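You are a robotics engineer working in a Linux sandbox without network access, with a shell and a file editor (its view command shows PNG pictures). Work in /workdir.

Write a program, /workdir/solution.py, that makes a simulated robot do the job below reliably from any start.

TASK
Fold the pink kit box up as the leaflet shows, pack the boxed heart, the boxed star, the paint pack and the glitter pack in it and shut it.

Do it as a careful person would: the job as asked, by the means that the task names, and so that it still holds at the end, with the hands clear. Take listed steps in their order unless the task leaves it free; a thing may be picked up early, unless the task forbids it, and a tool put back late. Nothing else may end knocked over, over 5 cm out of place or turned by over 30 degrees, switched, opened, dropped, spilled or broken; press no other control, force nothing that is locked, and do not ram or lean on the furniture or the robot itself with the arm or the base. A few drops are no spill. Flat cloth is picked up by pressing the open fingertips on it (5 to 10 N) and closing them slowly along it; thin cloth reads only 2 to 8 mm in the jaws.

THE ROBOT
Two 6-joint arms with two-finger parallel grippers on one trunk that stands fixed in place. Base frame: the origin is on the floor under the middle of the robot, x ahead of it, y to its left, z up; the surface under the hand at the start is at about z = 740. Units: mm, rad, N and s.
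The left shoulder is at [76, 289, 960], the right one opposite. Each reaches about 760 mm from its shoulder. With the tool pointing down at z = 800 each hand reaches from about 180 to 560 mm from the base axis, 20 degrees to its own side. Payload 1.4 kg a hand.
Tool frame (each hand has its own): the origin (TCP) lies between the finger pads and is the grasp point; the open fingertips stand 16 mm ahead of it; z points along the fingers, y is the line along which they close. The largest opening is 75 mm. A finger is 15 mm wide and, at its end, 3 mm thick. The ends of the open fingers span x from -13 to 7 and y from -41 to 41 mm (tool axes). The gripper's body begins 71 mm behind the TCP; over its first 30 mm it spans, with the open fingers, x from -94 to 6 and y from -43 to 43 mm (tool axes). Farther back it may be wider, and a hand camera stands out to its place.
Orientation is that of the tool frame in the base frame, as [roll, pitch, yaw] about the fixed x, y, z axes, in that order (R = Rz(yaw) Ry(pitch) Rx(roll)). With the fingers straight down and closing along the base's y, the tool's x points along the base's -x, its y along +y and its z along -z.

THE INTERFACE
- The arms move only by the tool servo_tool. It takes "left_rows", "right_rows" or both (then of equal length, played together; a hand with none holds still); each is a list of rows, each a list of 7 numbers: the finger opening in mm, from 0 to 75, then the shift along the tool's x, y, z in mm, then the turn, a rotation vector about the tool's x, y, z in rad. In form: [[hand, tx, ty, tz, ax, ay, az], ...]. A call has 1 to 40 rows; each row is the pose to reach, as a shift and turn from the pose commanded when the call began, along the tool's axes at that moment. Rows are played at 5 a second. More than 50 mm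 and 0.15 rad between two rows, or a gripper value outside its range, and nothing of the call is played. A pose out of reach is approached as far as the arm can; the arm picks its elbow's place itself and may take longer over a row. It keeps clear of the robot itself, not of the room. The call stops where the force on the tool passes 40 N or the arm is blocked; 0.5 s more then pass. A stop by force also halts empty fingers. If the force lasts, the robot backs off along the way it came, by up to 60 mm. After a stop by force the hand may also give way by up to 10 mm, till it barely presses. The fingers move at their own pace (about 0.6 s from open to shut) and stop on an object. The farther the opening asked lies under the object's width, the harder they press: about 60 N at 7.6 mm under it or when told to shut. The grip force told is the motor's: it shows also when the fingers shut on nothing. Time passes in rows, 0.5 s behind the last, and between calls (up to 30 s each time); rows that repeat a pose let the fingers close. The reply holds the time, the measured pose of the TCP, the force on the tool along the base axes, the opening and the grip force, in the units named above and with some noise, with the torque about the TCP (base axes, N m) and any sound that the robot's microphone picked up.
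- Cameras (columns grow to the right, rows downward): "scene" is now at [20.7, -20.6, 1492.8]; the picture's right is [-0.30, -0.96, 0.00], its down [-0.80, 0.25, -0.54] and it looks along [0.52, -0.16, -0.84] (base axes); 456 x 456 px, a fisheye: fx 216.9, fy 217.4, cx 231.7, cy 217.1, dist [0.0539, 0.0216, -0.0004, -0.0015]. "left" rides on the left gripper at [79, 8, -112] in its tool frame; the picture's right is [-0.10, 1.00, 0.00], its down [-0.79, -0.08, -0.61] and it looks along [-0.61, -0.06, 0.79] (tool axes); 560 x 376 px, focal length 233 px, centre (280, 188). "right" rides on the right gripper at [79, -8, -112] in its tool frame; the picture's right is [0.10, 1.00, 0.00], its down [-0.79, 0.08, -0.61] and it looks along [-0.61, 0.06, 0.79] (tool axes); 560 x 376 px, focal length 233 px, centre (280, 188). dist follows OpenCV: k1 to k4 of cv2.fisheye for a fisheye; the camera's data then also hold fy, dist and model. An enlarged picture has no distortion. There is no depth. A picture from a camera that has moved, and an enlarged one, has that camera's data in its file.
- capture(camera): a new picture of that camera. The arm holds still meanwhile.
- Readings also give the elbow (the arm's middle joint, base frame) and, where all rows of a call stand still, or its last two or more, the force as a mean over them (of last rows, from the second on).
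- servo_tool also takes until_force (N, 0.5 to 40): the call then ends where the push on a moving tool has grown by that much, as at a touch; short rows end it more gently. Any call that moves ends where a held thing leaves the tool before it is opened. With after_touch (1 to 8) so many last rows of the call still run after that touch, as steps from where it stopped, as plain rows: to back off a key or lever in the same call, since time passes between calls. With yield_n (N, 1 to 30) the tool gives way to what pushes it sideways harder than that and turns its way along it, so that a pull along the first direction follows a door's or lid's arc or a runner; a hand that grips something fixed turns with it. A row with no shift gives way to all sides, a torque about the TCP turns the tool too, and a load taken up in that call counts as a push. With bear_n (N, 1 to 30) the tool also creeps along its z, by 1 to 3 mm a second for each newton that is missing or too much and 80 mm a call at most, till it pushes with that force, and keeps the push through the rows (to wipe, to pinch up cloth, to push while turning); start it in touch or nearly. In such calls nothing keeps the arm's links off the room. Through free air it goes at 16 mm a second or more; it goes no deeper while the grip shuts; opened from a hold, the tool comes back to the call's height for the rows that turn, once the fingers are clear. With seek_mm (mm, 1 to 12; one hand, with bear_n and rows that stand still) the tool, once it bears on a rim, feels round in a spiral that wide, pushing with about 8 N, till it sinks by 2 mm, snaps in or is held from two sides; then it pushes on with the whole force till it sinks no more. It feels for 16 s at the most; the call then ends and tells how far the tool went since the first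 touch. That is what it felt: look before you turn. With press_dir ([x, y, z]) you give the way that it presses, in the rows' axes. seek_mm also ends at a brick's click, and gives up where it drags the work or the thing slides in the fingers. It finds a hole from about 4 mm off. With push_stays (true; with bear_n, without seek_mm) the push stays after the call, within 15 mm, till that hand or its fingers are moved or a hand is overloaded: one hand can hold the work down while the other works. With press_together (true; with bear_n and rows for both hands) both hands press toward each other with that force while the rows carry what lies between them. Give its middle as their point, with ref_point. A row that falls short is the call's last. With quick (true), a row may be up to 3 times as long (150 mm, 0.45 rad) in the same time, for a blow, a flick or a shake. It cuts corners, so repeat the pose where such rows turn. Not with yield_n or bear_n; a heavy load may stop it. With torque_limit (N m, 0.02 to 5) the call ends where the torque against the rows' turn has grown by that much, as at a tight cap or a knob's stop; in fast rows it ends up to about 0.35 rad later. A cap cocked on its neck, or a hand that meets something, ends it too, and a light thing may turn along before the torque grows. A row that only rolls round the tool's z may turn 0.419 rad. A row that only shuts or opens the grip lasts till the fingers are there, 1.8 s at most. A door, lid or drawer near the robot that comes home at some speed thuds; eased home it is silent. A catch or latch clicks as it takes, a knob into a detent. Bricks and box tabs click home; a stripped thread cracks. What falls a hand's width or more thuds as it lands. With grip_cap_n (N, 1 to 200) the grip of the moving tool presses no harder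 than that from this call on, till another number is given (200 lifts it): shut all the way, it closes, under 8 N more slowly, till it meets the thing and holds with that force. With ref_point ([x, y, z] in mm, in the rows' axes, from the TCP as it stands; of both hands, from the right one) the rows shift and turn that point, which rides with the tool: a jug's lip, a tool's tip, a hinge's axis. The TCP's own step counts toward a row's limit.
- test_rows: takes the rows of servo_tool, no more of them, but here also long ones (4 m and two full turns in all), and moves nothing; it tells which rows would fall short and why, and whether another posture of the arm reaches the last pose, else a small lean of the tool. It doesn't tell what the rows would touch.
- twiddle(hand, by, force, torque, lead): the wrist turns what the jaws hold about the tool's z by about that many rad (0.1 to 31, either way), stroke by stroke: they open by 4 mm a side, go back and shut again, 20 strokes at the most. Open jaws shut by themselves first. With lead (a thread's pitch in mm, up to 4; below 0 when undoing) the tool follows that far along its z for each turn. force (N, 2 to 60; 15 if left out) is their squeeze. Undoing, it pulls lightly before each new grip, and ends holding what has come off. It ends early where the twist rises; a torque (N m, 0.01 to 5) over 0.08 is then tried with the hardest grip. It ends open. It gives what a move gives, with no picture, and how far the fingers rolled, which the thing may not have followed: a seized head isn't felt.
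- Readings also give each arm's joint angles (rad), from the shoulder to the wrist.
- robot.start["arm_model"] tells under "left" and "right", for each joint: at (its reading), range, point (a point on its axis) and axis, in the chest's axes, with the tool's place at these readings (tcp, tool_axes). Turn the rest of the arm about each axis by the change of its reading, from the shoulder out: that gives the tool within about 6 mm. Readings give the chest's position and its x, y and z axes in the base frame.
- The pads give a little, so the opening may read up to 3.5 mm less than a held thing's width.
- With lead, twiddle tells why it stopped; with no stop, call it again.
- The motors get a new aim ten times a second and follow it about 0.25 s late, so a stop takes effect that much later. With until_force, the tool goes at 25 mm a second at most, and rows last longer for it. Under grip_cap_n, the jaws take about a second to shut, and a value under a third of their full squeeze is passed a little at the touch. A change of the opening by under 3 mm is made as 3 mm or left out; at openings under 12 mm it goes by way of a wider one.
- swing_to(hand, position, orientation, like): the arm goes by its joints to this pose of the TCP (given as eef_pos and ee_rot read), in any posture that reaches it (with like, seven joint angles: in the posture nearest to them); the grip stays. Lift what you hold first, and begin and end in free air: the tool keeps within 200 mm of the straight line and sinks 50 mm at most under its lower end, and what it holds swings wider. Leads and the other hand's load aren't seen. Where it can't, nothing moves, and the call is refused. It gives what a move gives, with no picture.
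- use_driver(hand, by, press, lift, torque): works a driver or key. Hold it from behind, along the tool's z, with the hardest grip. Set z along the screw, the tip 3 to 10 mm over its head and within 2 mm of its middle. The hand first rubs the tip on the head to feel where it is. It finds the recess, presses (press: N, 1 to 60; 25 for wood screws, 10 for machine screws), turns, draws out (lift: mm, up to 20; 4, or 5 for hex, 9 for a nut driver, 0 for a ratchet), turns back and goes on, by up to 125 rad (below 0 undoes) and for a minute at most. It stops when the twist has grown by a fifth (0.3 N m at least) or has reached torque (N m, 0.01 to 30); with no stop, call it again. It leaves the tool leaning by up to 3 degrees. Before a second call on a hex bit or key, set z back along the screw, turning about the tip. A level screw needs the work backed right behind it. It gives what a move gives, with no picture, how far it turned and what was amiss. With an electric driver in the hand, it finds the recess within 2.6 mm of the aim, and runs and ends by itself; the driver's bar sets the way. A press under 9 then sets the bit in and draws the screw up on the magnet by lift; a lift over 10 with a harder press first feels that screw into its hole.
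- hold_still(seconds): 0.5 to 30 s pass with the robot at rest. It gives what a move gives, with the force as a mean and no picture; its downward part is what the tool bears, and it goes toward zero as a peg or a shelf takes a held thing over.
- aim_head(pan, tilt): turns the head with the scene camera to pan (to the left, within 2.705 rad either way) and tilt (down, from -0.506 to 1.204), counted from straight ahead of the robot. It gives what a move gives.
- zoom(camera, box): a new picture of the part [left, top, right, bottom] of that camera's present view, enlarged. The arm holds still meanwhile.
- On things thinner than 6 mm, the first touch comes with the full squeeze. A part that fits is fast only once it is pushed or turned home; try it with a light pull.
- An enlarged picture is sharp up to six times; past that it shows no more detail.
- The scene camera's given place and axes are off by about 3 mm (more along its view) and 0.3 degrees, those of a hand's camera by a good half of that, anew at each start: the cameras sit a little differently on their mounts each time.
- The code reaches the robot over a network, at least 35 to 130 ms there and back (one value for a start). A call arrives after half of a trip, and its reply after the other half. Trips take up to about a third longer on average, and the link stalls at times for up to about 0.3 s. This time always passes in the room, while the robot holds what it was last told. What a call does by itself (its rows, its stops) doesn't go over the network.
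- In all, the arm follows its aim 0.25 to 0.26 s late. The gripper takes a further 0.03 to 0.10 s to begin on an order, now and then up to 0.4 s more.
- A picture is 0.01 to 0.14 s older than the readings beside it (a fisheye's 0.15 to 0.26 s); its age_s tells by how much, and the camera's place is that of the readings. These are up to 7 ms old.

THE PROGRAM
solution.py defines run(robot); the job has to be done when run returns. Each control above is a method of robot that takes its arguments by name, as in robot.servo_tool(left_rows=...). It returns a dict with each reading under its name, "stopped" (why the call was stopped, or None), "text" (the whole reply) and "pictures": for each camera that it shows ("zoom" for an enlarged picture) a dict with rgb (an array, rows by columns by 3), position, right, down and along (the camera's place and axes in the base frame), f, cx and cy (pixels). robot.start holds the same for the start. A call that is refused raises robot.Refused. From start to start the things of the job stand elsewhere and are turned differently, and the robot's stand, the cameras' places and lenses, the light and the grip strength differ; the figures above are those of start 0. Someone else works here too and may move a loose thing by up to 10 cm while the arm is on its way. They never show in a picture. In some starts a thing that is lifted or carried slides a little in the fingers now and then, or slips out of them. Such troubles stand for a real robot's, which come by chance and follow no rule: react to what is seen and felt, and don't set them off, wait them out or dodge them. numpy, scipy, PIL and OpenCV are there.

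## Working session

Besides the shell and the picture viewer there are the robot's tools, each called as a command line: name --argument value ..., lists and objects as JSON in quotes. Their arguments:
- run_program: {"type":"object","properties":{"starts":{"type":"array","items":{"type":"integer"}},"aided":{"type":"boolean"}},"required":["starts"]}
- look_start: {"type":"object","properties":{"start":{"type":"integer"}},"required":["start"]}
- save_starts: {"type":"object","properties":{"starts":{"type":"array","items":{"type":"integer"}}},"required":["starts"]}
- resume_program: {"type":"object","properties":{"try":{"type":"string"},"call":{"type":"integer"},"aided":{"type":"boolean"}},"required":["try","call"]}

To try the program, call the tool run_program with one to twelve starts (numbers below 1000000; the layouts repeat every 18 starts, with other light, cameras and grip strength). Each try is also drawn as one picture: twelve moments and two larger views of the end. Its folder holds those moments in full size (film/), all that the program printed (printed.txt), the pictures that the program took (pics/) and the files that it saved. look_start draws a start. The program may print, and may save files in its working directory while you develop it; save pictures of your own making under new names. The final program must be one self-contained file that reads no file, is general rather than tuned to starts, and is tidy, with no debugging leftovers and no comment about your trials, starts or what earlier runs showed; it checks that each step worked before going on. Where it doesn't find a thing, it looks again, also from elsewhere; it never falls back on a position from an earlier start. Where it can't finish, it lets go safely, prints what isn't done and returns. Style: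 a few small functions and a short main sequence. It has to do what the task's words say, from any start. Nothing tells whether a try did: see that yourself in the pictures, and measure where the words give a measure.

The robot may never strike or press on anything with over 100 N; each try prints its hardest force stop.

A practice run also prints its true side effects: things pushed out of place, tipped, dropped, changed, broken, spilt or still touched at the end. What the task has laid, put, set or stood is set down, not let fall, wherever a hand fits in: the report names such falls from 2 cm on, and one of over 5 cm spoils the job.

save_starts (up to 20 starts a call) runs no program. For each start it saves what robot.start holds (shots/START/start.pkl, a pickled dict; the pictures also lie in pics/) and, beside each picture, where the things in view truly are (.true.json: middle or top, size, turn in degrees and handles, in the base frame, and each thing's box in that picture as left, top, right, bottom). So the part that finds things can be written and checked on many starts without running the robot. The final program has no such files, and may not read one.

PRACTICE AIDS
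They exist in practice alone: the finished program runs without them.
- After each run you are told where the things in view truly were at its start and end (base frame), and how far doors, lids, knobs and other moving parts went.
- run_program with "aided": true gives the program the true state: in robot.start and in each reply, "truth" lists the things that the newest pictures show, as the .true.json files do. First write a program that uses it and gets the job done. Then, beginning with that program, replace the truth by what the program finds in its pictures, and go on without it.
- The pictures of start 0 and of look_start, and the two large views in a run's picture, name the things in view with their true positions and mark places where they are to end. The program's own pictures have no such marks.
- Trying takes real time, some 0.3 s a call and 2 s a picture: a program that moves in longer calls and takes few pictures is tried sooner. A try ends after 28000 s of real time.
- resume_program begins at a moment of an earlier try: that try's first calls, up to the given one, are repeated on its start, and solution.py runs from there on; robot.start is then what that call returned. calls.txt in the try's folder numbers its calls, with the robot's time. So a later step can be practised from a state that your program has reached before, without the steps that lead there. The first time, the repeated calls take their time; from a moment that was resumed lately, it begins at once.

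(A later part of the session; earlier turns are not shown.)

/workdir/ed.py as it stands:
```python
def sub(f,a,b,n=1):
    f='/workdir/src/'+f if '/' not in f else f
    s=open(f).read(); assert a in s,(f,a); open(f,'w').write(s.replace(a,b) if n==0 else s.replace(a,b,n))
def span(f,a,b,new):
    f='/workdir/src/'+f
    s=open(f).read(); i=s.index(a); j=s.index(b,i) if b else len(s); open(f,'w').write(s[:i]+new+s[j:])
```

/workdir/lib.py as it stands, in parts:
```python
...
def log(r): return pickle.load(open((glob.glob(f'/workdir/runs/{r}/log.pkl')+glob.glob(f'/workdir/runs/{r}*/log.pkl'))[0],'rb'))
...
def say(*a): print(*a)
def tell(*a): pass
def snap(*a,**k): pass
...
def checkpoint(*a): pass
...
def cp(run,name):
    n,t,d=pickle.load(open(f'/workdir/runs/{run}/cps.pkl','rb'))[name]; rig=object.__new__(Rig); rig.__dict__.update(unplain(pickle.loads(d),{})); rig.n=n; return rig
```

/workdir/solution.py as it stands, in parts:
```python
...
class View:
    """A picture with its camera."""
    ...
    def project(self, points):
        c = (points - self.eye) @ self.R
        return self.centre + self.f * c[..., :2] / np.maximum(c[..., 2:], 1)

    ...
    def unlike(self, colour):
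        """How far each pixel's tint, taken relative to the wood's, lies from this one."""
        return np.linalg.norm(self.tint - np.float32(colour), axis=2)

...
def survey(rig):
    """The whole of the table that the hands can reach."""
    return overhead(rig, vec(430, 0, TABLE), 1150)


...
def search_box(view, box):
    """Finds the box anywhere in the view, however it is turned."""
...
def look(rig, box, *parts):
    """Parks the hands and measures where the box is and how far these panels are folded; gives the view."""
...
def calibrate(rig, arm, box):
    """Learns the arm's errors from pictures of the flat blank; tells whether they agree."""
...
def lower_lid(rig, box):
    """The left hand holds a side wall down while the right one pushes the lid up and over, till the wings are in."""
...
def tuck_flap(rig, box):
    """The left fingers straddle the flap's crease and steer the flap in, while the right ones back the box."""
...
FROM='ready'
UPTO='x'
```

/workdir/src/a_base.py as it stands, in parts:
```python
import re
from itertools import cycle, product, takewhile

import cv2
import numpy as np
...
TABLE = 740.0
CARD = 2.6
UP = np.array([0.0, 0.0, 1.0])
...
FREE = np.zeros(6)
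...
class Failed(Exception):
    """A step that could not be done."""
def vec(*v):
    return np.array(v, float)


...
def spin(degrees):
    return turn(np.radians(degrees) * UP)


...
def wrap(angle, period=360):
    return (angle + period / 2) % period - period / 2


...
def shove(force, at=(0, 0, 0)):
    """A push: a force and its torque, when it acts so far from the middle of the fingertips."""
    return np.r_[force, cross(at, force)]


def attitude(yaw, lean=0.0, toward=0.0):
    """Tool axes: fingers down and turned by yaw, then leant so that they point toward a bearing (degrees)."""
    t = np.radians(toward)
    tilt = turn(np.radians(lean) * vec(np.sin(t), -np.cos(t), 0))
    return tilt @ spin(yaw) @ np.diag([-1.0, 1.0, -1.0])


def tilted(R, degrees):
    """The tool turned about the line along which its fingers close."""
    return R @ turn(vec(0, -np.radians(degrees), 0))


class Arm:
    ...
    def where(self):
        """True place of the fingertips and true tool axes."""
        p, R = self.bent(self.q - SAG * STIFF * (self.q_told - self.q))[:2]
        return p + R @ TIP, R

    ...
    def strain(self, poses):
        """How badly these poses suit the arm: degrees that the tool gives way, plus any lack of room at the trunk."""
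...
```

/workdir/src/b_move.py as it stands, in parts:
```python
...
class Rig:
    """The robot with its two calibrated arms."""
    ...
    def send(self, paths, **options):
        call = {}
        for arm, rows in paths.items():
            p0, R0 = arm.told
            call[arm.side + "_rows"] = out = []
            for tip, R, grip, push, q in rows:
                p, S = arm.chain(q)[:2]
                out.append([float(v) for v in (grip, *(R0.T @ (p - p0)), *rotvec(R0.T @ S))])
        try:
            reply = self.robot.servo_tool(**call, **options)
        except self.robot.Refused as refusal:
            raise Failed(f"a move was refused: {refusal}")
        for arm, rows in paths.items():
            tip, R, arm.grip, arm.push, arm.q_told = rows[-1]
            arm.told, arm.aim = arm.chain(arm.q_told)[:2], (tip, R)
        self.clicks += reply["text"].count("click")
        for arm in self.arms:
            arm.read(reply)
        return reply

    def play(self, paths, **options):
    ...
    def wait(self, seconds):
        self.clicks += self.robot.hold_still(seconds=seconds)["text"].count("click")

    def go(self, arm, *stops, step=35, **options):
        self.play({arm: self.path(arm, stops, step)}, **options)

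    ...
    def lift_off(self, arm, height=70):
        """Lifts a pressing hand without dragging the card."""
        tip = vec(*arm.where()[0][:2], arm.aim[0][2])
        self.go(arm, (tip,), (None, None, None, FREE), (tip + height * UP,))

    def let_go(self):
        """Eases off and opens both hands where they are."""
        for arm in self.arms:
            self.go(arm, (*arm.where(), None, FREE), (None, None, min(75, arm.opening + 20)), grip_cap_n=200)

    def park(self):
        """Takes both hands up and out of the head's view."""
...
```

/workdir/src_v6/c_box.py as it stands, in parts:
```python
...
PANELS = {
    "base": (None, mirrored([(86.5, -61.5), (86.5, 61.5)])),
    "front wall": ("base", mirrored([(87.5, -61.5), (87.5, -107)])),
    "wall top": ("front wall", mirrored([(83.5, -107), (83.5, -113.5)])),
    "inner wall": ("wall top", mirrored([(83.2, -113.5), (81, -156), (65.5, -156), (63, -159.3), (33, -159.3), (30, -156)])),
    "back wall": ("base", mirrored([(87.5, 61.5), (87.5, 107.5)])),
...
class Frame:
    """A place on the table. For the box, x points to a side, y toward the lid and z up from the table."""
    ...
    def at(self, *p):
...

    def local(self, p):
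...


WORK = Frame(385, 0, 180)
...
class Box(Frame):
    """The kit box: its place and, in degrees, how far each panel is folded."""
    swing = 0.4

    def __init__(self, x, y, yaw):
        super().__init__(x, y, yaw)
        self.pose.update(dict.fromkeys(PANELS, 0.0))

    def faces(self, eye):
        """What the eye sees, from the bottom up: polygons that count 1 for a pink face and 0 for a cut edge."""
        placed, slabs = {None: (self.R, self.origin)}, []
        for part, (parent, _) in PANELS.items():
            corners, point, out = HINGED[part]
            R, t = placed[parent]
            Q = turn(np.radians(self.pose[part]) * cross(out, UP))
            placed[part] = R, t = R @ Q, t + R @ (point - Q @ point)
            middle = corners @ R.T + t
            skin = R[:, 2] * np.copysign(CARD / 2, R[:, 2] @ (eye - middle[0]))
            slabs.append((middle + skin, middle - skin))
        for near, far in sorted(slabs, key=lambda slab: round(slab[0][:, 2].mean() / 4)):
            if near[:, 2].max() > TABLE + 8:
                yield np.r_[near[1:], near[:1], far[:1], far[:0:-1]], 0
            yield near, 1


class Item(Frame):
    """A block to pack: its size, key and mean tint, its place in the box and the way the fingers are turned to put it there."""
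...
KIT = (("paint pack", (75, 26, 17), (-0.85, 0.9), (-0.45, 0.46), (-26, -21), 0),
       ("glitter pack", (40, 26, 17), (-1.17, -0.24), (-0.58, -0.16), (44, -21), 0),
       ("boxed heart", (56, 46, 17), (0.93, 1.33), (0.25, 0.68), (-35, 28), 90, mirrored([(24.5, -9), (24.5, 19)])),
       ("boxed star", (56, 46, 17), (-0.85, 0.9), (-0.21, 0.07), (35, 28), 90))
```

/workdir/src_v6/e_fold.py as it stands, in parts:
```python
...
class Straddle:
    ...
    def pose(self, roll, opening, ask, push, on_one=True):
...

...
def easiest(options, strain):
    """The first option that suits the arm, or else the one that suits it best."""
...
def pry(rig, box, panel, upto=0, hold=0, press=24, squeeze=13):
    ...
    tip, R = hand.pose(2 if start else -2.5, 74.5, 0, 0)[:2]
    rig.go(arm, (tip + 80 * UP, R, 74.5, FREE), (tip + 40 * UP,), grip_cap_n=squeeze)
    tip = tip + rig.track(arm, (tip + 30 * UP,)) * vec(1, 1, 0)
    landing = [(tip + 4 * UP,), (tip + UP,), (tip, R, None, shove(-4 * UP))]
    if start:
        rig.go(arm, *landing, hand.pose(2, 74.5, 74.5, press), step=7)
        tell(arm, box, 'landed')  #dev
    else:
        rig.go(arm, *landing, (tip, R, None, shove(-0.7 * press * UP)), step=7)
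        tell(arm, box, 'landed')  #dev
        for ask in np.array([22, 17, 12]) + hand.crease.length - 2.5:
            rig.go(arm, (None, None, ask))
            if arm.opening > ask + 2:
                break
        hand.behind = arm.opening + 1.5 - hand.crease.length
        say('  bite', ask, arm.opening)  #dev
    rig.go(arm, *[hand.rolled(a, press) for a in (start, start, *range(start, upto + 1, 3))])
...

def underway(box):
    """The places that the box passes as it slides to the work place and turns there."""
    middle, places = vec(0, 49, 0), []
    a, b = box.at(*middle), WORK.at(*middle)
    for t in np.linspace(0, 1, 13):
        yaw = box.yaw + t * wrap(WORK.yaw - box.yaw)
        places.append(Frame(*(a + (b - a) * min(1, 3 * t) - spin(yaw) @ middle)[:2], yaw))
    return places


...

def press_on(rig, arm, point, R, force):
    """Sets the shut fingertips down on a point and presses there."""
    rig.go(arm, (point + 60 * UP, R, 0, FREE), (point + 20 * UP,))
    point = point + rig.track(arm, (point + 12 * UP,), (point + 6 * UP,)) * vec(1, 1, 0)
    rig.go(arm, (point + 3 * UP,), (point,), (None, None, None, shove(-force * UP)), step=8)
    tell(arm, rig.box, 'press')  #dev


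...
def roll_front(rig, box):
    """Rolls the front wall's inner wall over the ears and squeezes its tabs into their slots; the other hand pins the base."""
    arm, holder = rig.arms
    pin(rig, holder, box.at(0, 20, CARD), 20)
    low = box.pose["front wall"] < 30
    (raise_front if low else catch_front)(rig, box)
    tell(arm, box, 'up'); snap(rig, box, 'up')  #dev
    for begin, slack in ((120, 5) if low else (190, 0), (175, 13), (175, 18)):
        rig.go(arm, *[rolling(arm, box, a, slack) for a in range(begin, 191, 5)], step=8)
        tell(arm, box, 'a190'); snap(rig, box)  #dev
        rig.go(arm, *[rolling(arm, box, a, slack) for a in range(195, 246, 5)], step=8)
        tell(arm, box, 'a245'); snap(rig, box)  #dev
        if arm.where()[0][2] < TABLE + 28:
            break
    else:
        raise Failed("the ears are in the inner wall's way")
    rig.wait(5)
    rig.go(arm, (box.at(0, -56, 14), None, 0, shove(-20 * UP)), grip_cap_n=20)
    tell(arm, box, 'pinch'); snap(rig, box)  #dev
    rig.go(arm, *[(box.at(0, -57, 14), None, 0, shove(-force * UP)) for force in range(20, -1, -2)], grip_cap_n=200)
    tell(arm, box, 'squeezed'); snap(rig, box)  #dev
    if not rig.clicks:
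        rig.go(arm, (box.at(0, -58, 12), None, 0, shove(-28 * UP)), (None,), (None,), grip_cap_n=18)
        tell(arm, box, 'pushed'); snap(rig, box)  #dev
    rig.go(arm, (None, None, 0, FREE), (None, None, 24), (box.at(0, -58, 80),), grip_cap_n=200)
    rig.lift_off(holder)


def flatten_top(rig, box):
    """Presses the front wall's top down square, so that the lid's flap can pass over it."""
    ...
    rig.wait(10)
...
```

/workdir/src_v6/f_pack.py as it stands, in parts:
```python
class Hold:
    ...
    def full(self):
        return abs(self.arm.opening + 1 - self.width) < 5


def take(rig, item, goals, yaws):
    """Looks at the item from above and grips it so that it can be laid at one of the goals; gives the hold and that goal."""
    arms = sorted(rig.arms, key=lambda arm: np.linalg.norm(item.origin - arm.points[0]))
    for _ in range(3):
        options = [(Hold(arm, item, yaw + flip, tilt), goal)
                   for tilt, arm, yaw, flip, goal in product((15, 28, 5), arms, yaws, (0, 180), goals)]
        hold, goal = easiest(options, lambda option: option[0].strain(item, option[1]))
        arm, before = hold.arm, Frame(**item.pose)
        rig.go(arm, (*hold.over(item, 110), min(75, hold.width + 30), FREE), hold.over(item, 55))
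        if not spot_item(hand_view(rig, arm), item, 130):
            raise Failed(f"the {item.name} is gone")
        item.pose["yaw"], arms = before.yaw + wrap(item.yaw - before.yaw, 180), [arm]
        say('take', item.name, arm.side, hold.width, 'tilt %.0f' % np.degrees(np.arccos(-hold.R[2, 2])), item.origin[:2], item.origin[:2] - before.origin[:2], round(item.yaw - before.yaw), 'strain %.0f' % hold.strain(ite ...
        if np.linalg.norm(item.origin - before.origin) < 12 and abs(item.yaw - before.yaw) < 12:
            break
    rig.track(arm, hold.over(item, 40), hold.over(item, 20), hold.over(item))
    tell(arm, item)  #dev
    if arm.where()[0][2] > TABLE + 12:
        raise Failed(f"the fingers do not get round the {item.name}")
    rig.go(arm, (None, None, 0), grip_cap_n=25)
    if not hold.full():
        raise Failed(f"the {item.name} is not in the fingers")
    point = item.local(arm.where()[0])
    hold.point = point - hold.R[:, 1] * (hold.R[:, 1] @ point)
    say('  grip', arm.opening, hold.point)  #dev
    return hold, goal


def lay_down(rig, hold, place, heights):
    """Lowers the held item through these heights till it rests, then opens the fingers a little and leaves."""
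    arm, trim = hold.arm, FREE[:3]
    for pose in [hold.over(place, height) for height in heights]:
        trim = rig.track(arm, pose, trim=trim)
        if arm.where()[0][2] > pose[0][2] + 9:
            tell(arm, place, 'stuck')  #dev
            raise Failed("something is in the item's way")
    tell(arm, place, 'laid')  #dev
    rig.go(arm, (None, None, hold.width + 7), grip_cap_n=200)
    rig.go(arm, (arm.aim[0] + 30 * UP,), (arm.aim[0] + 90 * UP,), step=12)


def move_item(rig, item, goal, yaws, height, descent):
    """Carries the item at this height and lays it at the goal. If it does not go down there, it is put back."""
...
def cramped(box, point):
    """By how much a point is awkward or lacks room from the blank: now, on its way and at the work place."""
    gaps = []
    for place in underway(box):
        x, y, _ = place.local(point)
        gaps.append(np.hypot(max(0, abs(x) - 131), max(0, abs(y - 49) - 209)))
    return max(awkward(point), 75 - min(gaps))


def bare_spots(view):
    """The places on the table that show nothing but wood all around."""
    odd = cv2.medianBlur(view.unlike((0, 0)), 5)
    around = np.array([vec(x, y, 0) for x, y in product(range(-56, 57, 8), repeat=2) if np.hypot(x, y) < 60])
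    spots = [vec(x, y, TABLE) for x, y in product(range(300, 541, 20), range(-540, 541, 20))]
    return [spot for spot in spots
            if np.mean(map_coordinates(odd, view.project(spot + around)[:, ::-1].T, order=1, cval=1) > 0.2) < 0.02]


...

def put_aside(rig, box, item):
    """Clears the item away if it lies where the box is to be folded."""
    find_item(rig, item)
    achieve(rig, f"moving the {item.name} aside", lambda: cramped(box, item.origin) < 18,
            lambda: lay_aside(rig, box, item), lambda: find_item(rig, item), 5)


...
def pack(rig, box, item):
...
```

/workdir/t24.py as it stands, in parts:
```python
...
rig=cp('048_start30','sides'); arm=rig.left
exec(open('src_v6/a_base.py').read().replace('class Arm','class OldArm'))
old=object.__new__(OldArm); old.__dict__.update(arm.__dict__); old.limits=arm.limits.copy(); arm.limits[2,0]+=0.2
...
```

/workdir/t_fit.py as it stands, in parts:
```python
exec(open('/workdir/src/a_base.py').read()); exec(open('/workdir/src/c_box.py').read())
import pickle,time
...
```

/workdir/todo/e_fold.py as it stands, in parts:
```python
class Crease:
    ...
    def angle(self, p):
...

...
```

```bash
cd /workdir; python3 - <<'E'
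from ed import *
sub('a_base.py','''import re
from itertools import cycle, product, takewhile
''','''import re
from contextlib import suppress
from itertools import cycle, product, takewhile
''')
sub('b_move.py','''        for arm in self.arms:
            self.go(arm, (*arm.where(), None, FREE), (None, None, min(75, arm.opening + 20)), grip_cap_n=200)
''','''        for arm in self.arms:
            with suppress(Failed):
                self.go(arm, (*arm.where(), None, FREE), (None, None, min(75, arm.opening + 20)), grip_cap_n=200)
''')
span('e_fold.py','def underway(box):','def press_on','''def square(box):
    """Where the sides are folded: straight ahead, the lid toward the robot or away from it, as it lies."""
    yaw = box.yaw + wrap(90 - box.yaw, 180)
    return Frame(395 + 15 * np.sin(np.radians(yaw)), 0, yaw)


def underway(box, goal):
    """The places that the box passes as it slides to the goal and turns there."""
    middle, places = vec(0, 49, 0), []
    a, b = box.at(*middle), goal.at(*middle)
    for t in np.linspace(0, 1, 13):
        yaw = box.yaw + t * wrap(goal.yaw - box.yaw)
        places.append(Frame(*(a + (b - a) * min(1, 3 * t) - spin(yaw) @ middle)[:2], yaw))
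    return places


def sliding(rig, box, goal, grips):
    """Of these grips on the box, the one that takes it farthest toward the goal: the arm, its poses and where they end."""
    def way(arm, point, R):
        return list(takewhile(lambda pose: arm.strain([pose]) < 2, [(place.at(*point), place.R @ R) for place in places]))

    places = underway(box, goal)
    arm, poses = easiest(((arm, way(arm, *grip)) for grip in grips for arm in rig.arms),
                         lambda option: len(places) - len(option[1]))
    say('carry', arm.side, len(poses), box.local(poses[0][0]) if poses else '')  #dev
    if len(poses) < 2:
        raise Failed("no hand reaches the box")
    return arm, poses, places[len(poses) - 1]


def drag(rig, box, goal):
    """Presses the open fingertips on the base and slides the blank toward the goal."""
    grips = [(vec(0, y, CARD), attitude(yaw)) for y, yaw in product((0, -40, 40), (90, -90, 0, 180))]
    arm, way, end = sliding(rig, box, goal, grips)
    press_on(rig, arm, *way[0], 12, opening=70)
    pull = (way[-1][0] - way[0][0]) / max(10, np.linalg.norm(way[-1][0] - way[0][0]))
    rig.go(arm, *[(tip, R, None, shove(4 * pull - 12 * UP)) for tip, R in way], step=8)
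    tell(arm, end, 'dragged')  #dev
    rig.lift_off(arm)
    box.pose.update(end.pose)


def carry(rig, box, goal):
    """Takes the box by a standing side and slides it toward the goal."""
    grips = [(vec(x, y, 26), tilted(attitude(yaw), tilt))
             for tilt, y, x, yaw in product((0, 15, -15), (0, 35, -35), (88, -88), (90, -90))]
    arm, way, end = sliding(rig, box, goal, grips)
    tip, R = way[0]
    outside = tip + box.R[:, 0] * 4 * np.sign(box.local(tip)[0])
    rig.go(arm, (outside + 70 * UP, R, 45, FREE))
    rig.go(arm, (outside,), (tip, R, 20), (None, None, 0), step=15, grip_cap_n=30)
    say('  grip', arm.opening)  #dev
    rig.go(arm, *way, step=15)
    rig.go(arm, (None, None, 35), (None,), (arm.aim[0] + 70 * UP,), grip_cap_n=200)
    box.pose.update(end.pose)


''')
sub('e_fold.py','''def press_on(rig, arm, point, R, force):
    """Sets the shut fingertips down on a point and presses there."""
    rig.go(arm, (point + 60 * UP, R, 0, FREE), (point + 20 * UP,))''','''def press_on(rig, arm, point, R, force, opening=0):
    """Sets the fingertips down on a point and presses there."""
    rig.go(arm, (point + 60 * UP, R, opening, FREE), (point + 20 * UP,))''')
sub('e_fold.py','shove(-0.7 * press * UP)','shove(-0.5 * press * UP)')
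span('e_fold.py','''    rig.wait(5)
    rig.go(arm, (box.at(0, -56, 14)''','''    rig.go(arm, (None, None, 0, FREE), (None, None, 24)''','''    rig.go(arm, (box.at(0, -49, 9), None, 26, shove(-8 * UP)), (None,))
    tell(arm, box, 'low'); snap(rig, box)  #dev
    rig.wait(5)
    rig.go(arm, (box.at(0, -56, 11), None, 0, shove(-16 * UP)), grip_cap_n=20)
    tell(arm, box, 'pinch'); snap(rig, box)  #dev
    rig.go(arm, *[(box.at(0, -57, 11), None, 0, shove(-force * UP)) for force in range(16, -1, -2)], grip_cap_n=200)
    tell(arm, box, 'squeezed'); snap(rig, box)  #dev
    for squeeze in (18, 30):
        if not rig.clicks:
            rig.go(arm, (None, None, arm.opening + 5, FREE), (box.at(0, -57, 22),), step=8)
            rig.go(arm, (None, None, 0), (box.at(0, -58, 12), None, 0, shove(-28 * UP)), (None,), (None,), grip_cap_n=squeeze)
            tell(arm, box, 'pushed'); snap(rig, box)  #dev
''')
# packing
sub('f_pack.py','''        if arm.where()[0][2] > pose[0][2] + 9:
''','''        hold.check()
        if arm.where()[0][2] > pose[0][2] + 13:
''')
sub('f_pack.py','''        return abs(self.arm.opening + 1 - self.width) < 5
''','''        return abs(self.arm.opening + 1 - self.width) < 5

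    def check(self):
        if not self.full():
            raise Failed("the item is not in the fingers")
''')
sub('f_pack.py','''    if not hold.full():
        raise Failed(f"the {item.name} is not in the fingers")
''','''    hold.check()
''')
sub('f_pack.py','''        if not hold.full():
            raise Failed(f"the {item.name} slipped from the fingers")
''','''        hold.check()
''')
sub('f_pack.py','for place in underway(box):','for place in underway(box, square(box)) + underway(square(box), WORK):')
span('f_pack.py','def bare_spots','def put_aside','''def bare_spots(view, tolerance):
    """The places on the table that show nothing but wood all around."""
    odd = cv2.medianBlur(view.unlike((0, 0)), 5)
    around = np.array([vec(x, y, 0) for x, y in product(range(-56, 57, 8), repeat=2) if np.hypot(x, y) < 60])
    spots = [vec(x, y, TABLE) for x, y in product(range(300, 541, 20), range(-540, 541, 20))]
    return [spot for spot in spots
            if np.mean(map_coordinates(odd, view.project(spot + around)[:, ::-1].T, order=1, cval=1) > tolerance) < 0.02]


def free_spot(view, box, item):
    """A bare spot near the item and out of the blank's way. Glare tints the wood, so if there is none, more tint is allowed."""
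    for tolerance in (0.2, 0.25, 0.3, 0.35):
        spots = [spot for spot in bare_spots(view, tolerance) if spot[1] * item.origin[1] > 0 and cramped(box, spot) < 8]
        if spots:
            return min(spots, key=lambda spot: 30 * cramped(box, spot) + np.linalg.norm(spot - item.origin))
    raise Failed("there is no bare spot on the table")


def lay_aside(rig, box, item):
    spot = free_spot(survey(rig), box, item)
    say('aside', item.name, item.origin[:2], '->', spot[:2], cramped(box, spot))  #dev
    move_item(rig, item, Frame(*spot[:2], 0), (0, 90) if item.size[0] < 60 else (0,), 33, (12, -1))


''')
open('src/h_main.py','w').write('''

def attempt(rig, task, step):
    """Runs a step and tells whether it went through; if not, the hands ease off."""
    try:
        step()
        return True
    except (Failed, rig.robot.Refused) as reason:
        say('!!', task, reason)  #dev
        print(f"Trouble while {task}: {reason}.")
        rig.let_go()
        return False


def achieve(rig, task, done, act, check, tries=4):
    """Acts and checks, again and again, till the task is done."""
    for _ in range(tries):
        if done():
            return
        attempt(rig, task, act)
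        if not attempt(rig, task, check):
            check()
    if not done():
        raise Failed(f"{task} did not work")


def fetch(rig, box, goal=WORK, move=carry):
    """Slides the box to a goal. At the work place its front is toward the left arm and its lid toward the right one."""
    achieve(rig, "sliding the box into reach",
            lambda: np.linalg.norm(box.origin - goal.origin) < 25 and abs(wrap(box.yaw - goal.yaw)) < 10,
            lambda: move(rig, box, goal), lambda: look(rig, box))


def fold(rig, box, panel, angle, method, tries=4, **how):
    """Works on a panel till it stays folded by this angle."""
    def act():
        if name == "side":
            fetch(rig, box, square(box), drag)
        else:
            fetch(rig, box)
        method(rig, box, panel, **how)

    name = panel if isinstance(panel, str) else panel[0]
    achieve(rig, f"folding the {name}", lambda: box.pose[panel] >= angle, act, lambda: look(rig, box, panel), tries)


def get_ready(rig, box):
    """Finds the flat blank and calibrates both arms on it."""
    rig.box = box  #dev
    rig.park()
    rig.robot.aim_head(pan=0.0, tilt=1.1)
    rig.head = View(rig.robot.capture(camera="scene")["pictures"]["scene"])
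    search_box(survey(rig), box)
    look(rig, box)
    for arm in rig.arms:
        for _ in range(3):
            before, agreed = box.origin, calibrate(rig, arm, box)
            look(rig, box)
            if agreed and np.linalg.norm(box.origin - before) < 3:
                break
        else:
            raise Failed(f"the {arm.side} arm could not be calibrated")


def make_room(rig, box):
    for item in box.kit:
        put_aside(rig, box, item)
    look(rig, box)


def fold_sides(rig, box):
    for side in (1, -1):
        fold(rig, box, ("side", side), 74, pry, 12, upto=140, hold=15)


def fold_ears(rig, box):
    for ear in product(("front ear", "back ear"), (1, -1)):
        fold(rig, box, ear, 76, fold_ear)


def lock_front(rig, box):
    def act():
        fetch(rig, box)
        roll_front(rig, box)
        check()
        if box.pose["front wall"] > 78:
            flatten_top(rig, box)

    def check():
        box.pose["wall top"] = 84
        look(rig, box, "front wall", "inner wall")

    fold(rig, box, "front wall", 8, tip_up)
    checkpoint(rig, 'ftip')  #dev
    rig.clicks = 0
    achieve(rig, "locking the front wall", lambda: rig.clicks and box.pose["front wall"] > 78, act, check, 7)
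    box.pose.update(dict.fromkeys(["front wall", "wall top", "inner wall", *product(["side", "front ear"], (1, -1))], 90))


def crease_lid(rig, box):
    """Bends the wings in past square and the flap only half way: its spring is what keeps the lid shut."""
    for side in (1, -1):
        fold(rig, box, ("wing", side), 92, pry, 12, upto=165, hold=20)
    checkpoint(rig, 'wings')  #dev
    fold(rig, box, "flap", 35, pry, 8, press=28, squeeze=18)
    fold(rig, box, "back wall", 7, tip_up)


def pack_kit(rig, box):
    for item in box.kit:
        pack(rig, box, item)


def shut(rig, box):
    def act():
        fetch(rig, box)
        lower_lid(rig, box)
        tuck_flap(rig, box)

    def check():
        box.pose.update({"back wall": 89, "lid": 91, "flap": 88})
        look(rig, box, "back wall", "lid")

    achieve(rig, "shutting the lid", lambda: box.pose["back wall"] + box.pose["lid"] > 176, act, check)


STEPS = {"finding the box": get_ready, "making room": make_room, "folding the sides": fold_sides,
         "folding the ears": fold_ears, "locking the front wall": lock_front, "folding the lid": crease_lid,
         "packing the kit": pack_kit, "shutting the box": shut}


def run(robot):
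    rig, box, left = Rig(robot), Box(), list(STEPS)
    while left and attempt(rig, left[0], lambda: STEPS[left[0]](rig, box)):
        del left[0]
    attempt(rig, "clearing the hands", rig.park)
    print("Not done: " + ", ".join(left) + "." if left else "The box is folded, packed and shut.")
''')
sub('c_box.py','''    """The kit box: its place and, in degrees, how far each panel is folded."""
    swing = 0.4

    def __init__(self, x, y, yaw):
        super().__init__(x, y, yaw)
        self.pose.update(dict.fromkeys(PANELS, 0.0))
''','''    """The kit box: its place, how far each panel is folded (in degrees) and the items that go in it."""
    swing = 0.4

    def __init__(self, x=385, y=0, yaw=0):
        super().__init__(x, y, yaw)
        self.pose.update(dict.fromkeys(PANELS, 0.0))
        self.kit = [Item(*entry) for entry in KIT]
''')
open('e1.py','w').write('''DEVSTEPS=dict(zip('ready aside sides ears front btip packed shut'.split(),STEPS.values()))
def experiment(rig):
    N=list(DEVSTEPS)
    if not FROM: rig.box=Box()
    for n in N[N.index(FROM)+1 if FROM else 0:N.index(UPTO)+1]:
        DEVSTEPS[n](rig,rig.box); checkpoint(rig,n)
''')
open('final.py','w').write('''"""final.py -> solution.py without the dev lines"""
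import glob
s=''.join(l for f in sorted(glob.glob('src/?_*.py')) for l in open(f) if not l.rstrip().endswith('#dev'))
compile(s,'solution.py','exec'); open('solution.py','w').write(s); open('solution_final.py','w').write(s); print(s.count('\\n'),'lines')
''')
E
cat > t25.py <<'E'
from lib import *
for run in ['048_start15','048_start24','048_start30','048_start31','048_start1','048_start28']:
    rig=cp(run,'ready'); box=rig.box; view=View([r['pictures']['zoom'] for n,k,r in log(run)[1:] if n=='zoom'][0])
    for a in rig.arms: a.limits[2,0]+=0.2
    grips = [(vec(0, y, CARD), attitude(yaw)) for y, yaw in product((0, -40, 40), (90, -90, 0, 180))]
    arm,way,end=sliding(rig,box,square(box),grips); print(run,box.origin,box.yaw,end.pose)
    it=Item(*KIT[0])
    for y in(-200,200): it.pose.update(x=400,y=y); print('   ',free_spot(view,box,it),[sum(cramped(box,s)<8 for s in bare_spots(view,t) if s[1]*y>0) for t in(.2,.25,.3,.35)])
E
python3 t25.py; python3 build.py e1.py shut
```

```text
carry left 13 [0.  0.  2.6]
048_start15 [452.  176.9 740. ] 291.2999999999999 {'x': np.float64(380.0), 'y': np.float64(9.001153973733046e-15), 'yaw': np.float64(270.0)}
    [ 480. -360.  740.] [np.int64(4), np.int64(27), np.int64(35), np.int64(41)]
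    [400. 380. 740.] [np.int64(35), np.int64(41), np.int64(45), np.int64(50)]
carry right 13 [0.  0.  2.6]
048_start24 [454.4 -76.  740. ] 271.4 {'x': np.float64(380.0), 'y': np.float64(-5.209700741468958e-15), 'yaw': np.float64(270.0)}
    [ 400. -380.  740.] [np.int64(33), np.int64(47), np.int64(75), np.int64(95)]
    [400. 280. 740.] [np.int64(78), np.int64(78), np.int64(123), np.int64(133)]
carry left 13 [0.  0.  2.6]
048_start30 [466.6  36.9 740. ] 270.6 {'x': np.float64(380.0), 'y': np.float64(1.895726616132044e-15), 'yaw': np.float64(270.0)}
    [ 480. -360.  740.] [np.int64(44), np.int64(58), np.int64(69), np.int64(77)]
    [400. 280. 740.] [np.int64(61), np.int64(76), np.int64(81), np.int64(88)]
carry left 13 [0.  0.  2.6]
048_start31 [393.5 110.5 740. ] 119.80000000000004 {'x': np.float64(410.0), 'y': np.float64(-3.0003846579110155e-15), 'yaw': np.float64(90.0)}
    [ 460. -360.  740.] [np.int64(44), np.int64(57), np.int64(61), np.int64(73)]
    [300. 300. 740.] [np.int64(35), np.int64(37), np.int64(52), np.int64(62)]
carry left 13 [0.  0.  2.6]
048_start1 [415.3 -51.5 740. ] 54.39999999999999 {'x': np.float64(410.0), 'y': np.float64(1.1432514662216019e-14), 'yaw': np.float64(90.00000000000001)}
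    [ 400. -380.  740.] [np.int64(36), np.int64(62), np.int64(69), np.int64(74)]
    [320. 280. 740.] [np.int64(25), np.int64(26), np.int64(48), np.int64(120)]
carry left 13 [0.  0.  2.6]
048_start28 [292.9  28.6 740. ] 262.5 {'x': np.float64(380.0), 'y': np.float64(-1.6569870626684568e-15), 'yaw': np.float64(270.0)}
    [ 480. -360.  740.] [np.int64(45), np.int64(59), np.int64(73), np.int64(95)]
    [380. 280. 740.] [np.int64(39), np.int64(40), np.int64(75), np.int64(81)]
```

run_program --starts '[36,37,38,39,24,45,47,48,49,15,52,35]' --aided true

```text
start 36: the program ran to its end; ended at 1049 s after 510 calls; force stops 0; side effects: none; picture: runs/051_start36/film.png
truly, at the start (base frame, mm): pink kit box middle [411.0, 4.0, 741.0], turned 71.0 degrees; boxed heart middle [322.0, 235.0, 748.0], turned -110.0 degrees; pink kit box inside top [409.0, 4.0, 743.0], turned 71.0 degrees; boxed star middle [510.0, 234.0, 748.0], turned -174.0 degrees; paint pack middle [509.0, -190.0, 748.0], turned 133.0 degrees; glitter pack middle [289.0, -423.0, 748.0], turned -175.0 degrees; pink kit box right back ear middle [368.0, 134.0, 741.0], turned to 0.0 degrees (shut 90.0, open 0.0); pink kit box right lid wing middle [287.0, 151.0, 741.0], turned to 0.0 degrees (shut 90.0, open 0.0); pink kit box right side middle [447.0, 107.0, 741.0], turned to 0.0 degrees (shut 90.0, open 0.0); pink kit box left back ear middle [296.0, -72.0, 741.0], turned to 0.0 degrees (shut 90.0, open 0.0); pink kit box back wall middle [331.0, 31.0, 741.0], turned to -0.0 degrees (shut 90.0, open 0.0); pink kit box left side middle [375.0, -99.0, 741.0], turned to 0.0 degrees (shut 90.0, open 0.0); pink kit box lid middle [257.0, 58.0, 741.0], turned to -0.0 degrees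 (shut 90.0, open 0.0); pink kit box left lid wing middle [222.0, -35.0, 741.0], turned to 0.0 degrees (shut 90.0, open 0.0); pink kit box right front ear middle [529.0, 78.0, 741.0], turned to -0.0 degrees (shut 90.0, open 0.0); pink kit box left front ear middle [457.0, -128.0, 741.0], turned to -0.0 degrees (shut 90.0, open 0.0)
truly, at the end (base frame, mm): pink kit box middle [409.0, 1.0, 741.0], turned 71.0 degrees; boxed heart middle [316.0, 318.0, 748.0], turned 0.0 degrees; pink kit box inside top [407.0, 2.0, 743.0], turned 71.0 degrees; boxed star middle [510.0, 234.0, 748.0], turned -174.0 degrees; paint pack middle [497.0, -357.0, 748.0], turned 179.0 degrees; glitter pack middle [289.0, -423.0, 748.0], turned -175.0 degrees; pink kit box right lid wing middle [283.0, 147.0, 742.0], turned to 0.0 degrees (shut 90.0, open 0.0); pink kit box right back ear middle [364.0, 131.0, 742.0], turned to 0.0 degrees (shut 90.0, open 0.0); pink kit box left side middle [374.0, -102.0, 742.0], turned to 0.1 degrees (shut 90.0, open 0.0); pink kit box left back ear middle [295.0, -76.0, 742.0], turned to 0.1 degrees (shut 90.0, open 0.0); pink kit box left front ear middle [456.0, -130.0, 742.0], turned to 0.0 degrees (shut 90.0, open 0.0); pink kit box lid flap middle [183.0, 77.0, 742.0], turned to 0.0 degrees (shut 90.0, open 0.0); pink kit box right side middle [444.0, 105.0, 742.0], turned to 0.1 degrees (shut 90.0, open 0.0); pink kit box lid middle [254.0, 53.0, 742.0], turned to -0.0 degrees (shut 90.0, open 0.0); pink kit box left lid wing middle [220.0, -40.0, 742.0], turned to 0.0 degrees (shut 90.0, open 0.0); pink kit box back wall middle [329.0, 28.0, 742.0], turned to 0.0 degrees (shut 90.0, open 0.0)
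truly, parts that move: pink kit box right back ear turns from 90 (shut) to 0 (open) degrees: 0 at the start, 0 to 0 on the way, 0 at the end; pink kit box right lid wing turns from 90 (shut) to 0 (open) degrees: 0 at the start, 0 to 0 on the way, 0 at the end; pink kit box right side turns from 90 (shut) to 0 (open) degrees: 0 at the start, 0 to 0.1 on the way, 0.1 at the end; pink kit box left back ear turns from 90 (shut) to 0 (open) degrees: 0 at the start, 0 to 0.1 on the way, 0.1 at the end; pink kit box back wall turns from 90 (shut) to 0 (open) degrees: -0 at the start, -0 to 0.1 on the way, 0 at the end; pink kit box left side turns from 90 (shut) to 0 (open) degrees: 0 at the start, 0 to 0.1 on the way, 0.1 at the end; pink kit box lid turns from 90 (shut) to 0 (open) degrees: -0 at the start, -0.1 to -0 on the way, -0 at the end; pink kit box left lid wing turns from 90 (shut) to 0 (open) degrees: 0 at the start, 0 to 0 on the way, 0 at the end
Trouble while folding the side: sliding the box into reach did not work.
Trouble while folding the side: sliding the box into reach did not work.
Trouble while folding the side: sliding the box into reach did not work.
Trouble while folding the side: sliding the box into reach did not work.
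Trouble while folding the side: sliding the box into reach did not work.
Trouble while folding the side: sliding the box into reach did not work.
Trouble while folding the side: sliding the box into reach did not work.
Trouble while folding the side: sliding the box into reach did not work.
Trouble while folding the side: sliding the box into reach did not work.
Trouble while folding the side: sliding the box into reach did not work.
Trouble while folding the side: sliding the box into reach did not work.
Trouble while folding the side: sliding the box into reach did not work.
ERROR Failed('folding the side did not work')

start 37: the program ran to its end; ended at 1106 s after 544 calls; force stops 0; side effects: none; picture: runs/051_start37/film.png
truly, at the start (base frame, mm): pink kit box middle [414.0, -51.0, 741.0], turned 54.0 degrees; boxed heart middle [556.0, 202.0, 748.0], turned -63.0 degrees; pink kit box inside top [413.0, -50.0, 743.0], turned 54.0 degrees; boxed star middle [399.0, 227.0, 748.0], turned -178.0 degrees; paint pack middle [433.0, -296.0, 748.0], turned 114.0 degrees; glitter pack middle [567.0, -229.0, 748.0], turned 44.0 degrees; pink kit box left back ear middle [283.0, -90.0, 741.0], turned to 0.0 degrees (shut 90.0, open 0.0); pink kit box left side middle [350.0, -139.0, 741.0], turned to 0.0 degrees (shut 90.0, open 0.0); pink kit box left lid wing middle [222.0, -33.0, 741.0], turned to 0.0 degrees (shut 90.0, open 0.0); pink kit box back wall middle [346.0, -1.0, 741.0], turned to -0.0 degrees (shut 90.0, open 0.0); pink kit box lid middle [282.0, 45.0, 741.0], turned to -0.0 degrees (shut 90.0, open 0.0); pink kit box lid flap middle [222.0, 88.0, 741.0], turned to -0.0 degrees (shut 90.0, open 0.0); pink kit box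 left front ear middle [421.0, -190.0, 741.0], turned to -0.0 degrees (shut 90.0, open 0.0); pink kit box right lid wing middle [337.0, 126.0, 741.0], turned to 0.0 degrees (shut 90.0, open 0.0); pink kit box front wall middle [483.0, -100.0, 741.0], turned to -0.0 degrees (shut 90.0, open 0.0); pink kit box right back ear middle [410.0, 86.0, 741.0], turned to 0.0 degrees (shut 90.0, open 0.0)
truly, at the end (base frame, mm): pink kit box middle [407.0, -3.0, 742.0], turned 75.0 degrees; boxed heart middle [501.0, 258.0, 748.0], turned -1.0 degrees; pink kit box inside top [406.0, -3.0, 743.0], turned 75.0 degrees; boxed star middle [404.0, 320.0, 748.0], turned 179.0 degrees; paint pack middle [399.0, -379.0, 748.0], turned 179.0 degrees; glitter pack middle [499.0, -359.0, 748.0], turned 0.0 degrees; pink kit box right lid wing middle [272.0, 134.0, 742.0], turned to 0.1 degrees (shut 90.0, open 0.0); pink kit box right back ear middle [354.0, 123.0, 742.0], turned to 0.2 degrees (shut 90.0, open 0.0); pink kit box left side middle [379.0, -109.0, 742.0], turned to 0.1 degrees (shut 90.0, open 0.0); pink kit box left back ear middle [298.0, -87.0, 742.0], turned to 0.1 degrees (shut 90.0, open 0.0); pink kit box left front ear middle [463.0, -131.0, 742.0], turned to -0.0 degrees (shut 90.0, open 0.0); pink kit box right side middle [435.0, 102.0, 742.0], turned to 0.2 degrees (shut 90.0, open 0.0); pink kit box left lid wing middle [222.0, -56.0, 742.0], turned to 0.0 degrees (shut 90.0, open 0.0); pink kit box lid flap middle [177.0, 58.0, 741.0], turned to -0.0 degrees (shut 90.0, open 0.0); pink kit box lid middle [249.0, 39.0, 742.0], turned to -0.2 degrees (shut 90.0, open 0.0); pink kit box back wall middle [326.0, 18.0, 742.0], turned to 0.1 degrees (shut 90.0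, open 0.0)
truly, parts that move: pink kit box left back ear turns from 90 (shut) to 0 (open) degrees: 0 at the start, 0 to 0.1 on the way, 0.1 at the end; pink kit box left side turns from 90 (shut) to 0 (open) degrees: 0 at the start, 0 to 0.1 on the way, 0.1 at the end; pink kit box left lid wing turns from 90 (shut) to 0 (open) degrees: 0 at the start, 0 to 0 on the way, 0 at the end; pink kit box back wall turns from 90 (shut) to 0 (open) degrees: -0 at the start, -0 to 0.1 on the way, 0.1 at the end; pink kit box lid turns from 90 (shut) to 0 (open) degrees: -0 at the start, -0.2 to 0.1 on the way, -0.2 at the end; pink kit box lid flap turns from 90 (shut) to 0 (open) degrees: -0 at the start, -0 to -0 on the way, -0 at the end; pink kit box left front ear turns from 90 (shut) to 0 (open) degrees: -0 at the start, -0 to -0 on the way, -0 at the end; pink kit box right lid wing turns from 90 (shut) to 0 (open) degrees: 0 at the start, 0 to 0.1 on the way, 0.1 at the end
Trouble while folding the side: sliding the box into reach did not work.
Trouble while folding the side: sliding the box into reach did not work.
Trouble while folding the side: sliding the box into reach did not work.
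Trouble while folding the side: sliding the box into reach did not work.
Trouble while folding the side: sliding the box into reach did not work.
Trouble while folding the side: sliding the box into reach did not work.
Trouble while folding the side: sliding the box into reach did not work.
Trouble while folding the side: sliding the box into reach did not work.
Trouble while folding the side: sliding the box into reach did not work.
Trouble while folding the side: sliding the box into reach did not work.
Trouble while folding the side: sliding the box into reach did not work.
Trouble while folding the side: sliding the box into reach did not work.
ERROR Failed('folding the side did not work')

start 38: the program ran to its end; ended at 1282 s after 551 calls; force stops 0; side effects: none; picture: runs/051_start38/film.png
truly, at the start (base frame, mm): pink kit box middle [438.0, -60.0, 741.0], turned -93.0 degrees; boxed heart middle [400.0, 140.0, 748.0], turned 15.0 degrees; pink kit box inside top [439.0, -60.0, 743.0], turned -93.0 degrees; boxed star middle [581.0, 243.0, 748.0], turned -26.0 degrees; paint pack middle [323.0, -294.0, 748.0], turned 126.0 degrees; glitter pack middle [513.0, -271.0, 748.0], turned 54.0 degrees; pink kit box right front ear middle [345.0, -163.0, 741.0], turned to -0.0 degrees (shut 90.0, open 0.0); pink kit box inner wall middle [302.0, -52.0, 741.0], turned to 0.0 degrees (shut 90.0, open 0.0); pink kit box wall top middle [328.0, -53.0, 741.0], turned to -0.0 degrees (shut 90.0, open 0.0); pink kit box front wall middle [353.0, -55.0, 741.0], turned to -0.0 degrees (shut 90.0, open 0.0); pink kit box left front ear middle [357.0, 54.0, 741.0], turned to -0.0 degrees (shut 90.0, open 0.0); pink kit box right side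 middle [431.0, -169.0, 741.0], turned to 0.0 degrees (shut 90.0, open 0.0); pink kit box left side middle [444.0, 49.0, 741.0], turned to 0.0 degrees (shut 90.0, open 0.0); pink kit box right back ear middle [515.0, -173.0, 741.0], turned to 0.0 degrees (shut 90.0, open 0.0); pink kit box back wall middle [522.0, -65.0, 741.0], turned to -0.0 degrees (shut 90.0, open 0.0); pink kit box left back ear middle [528.0, 44.0, 741.0], turned to 0.0 degrees (shut 90.0, open 0.0)
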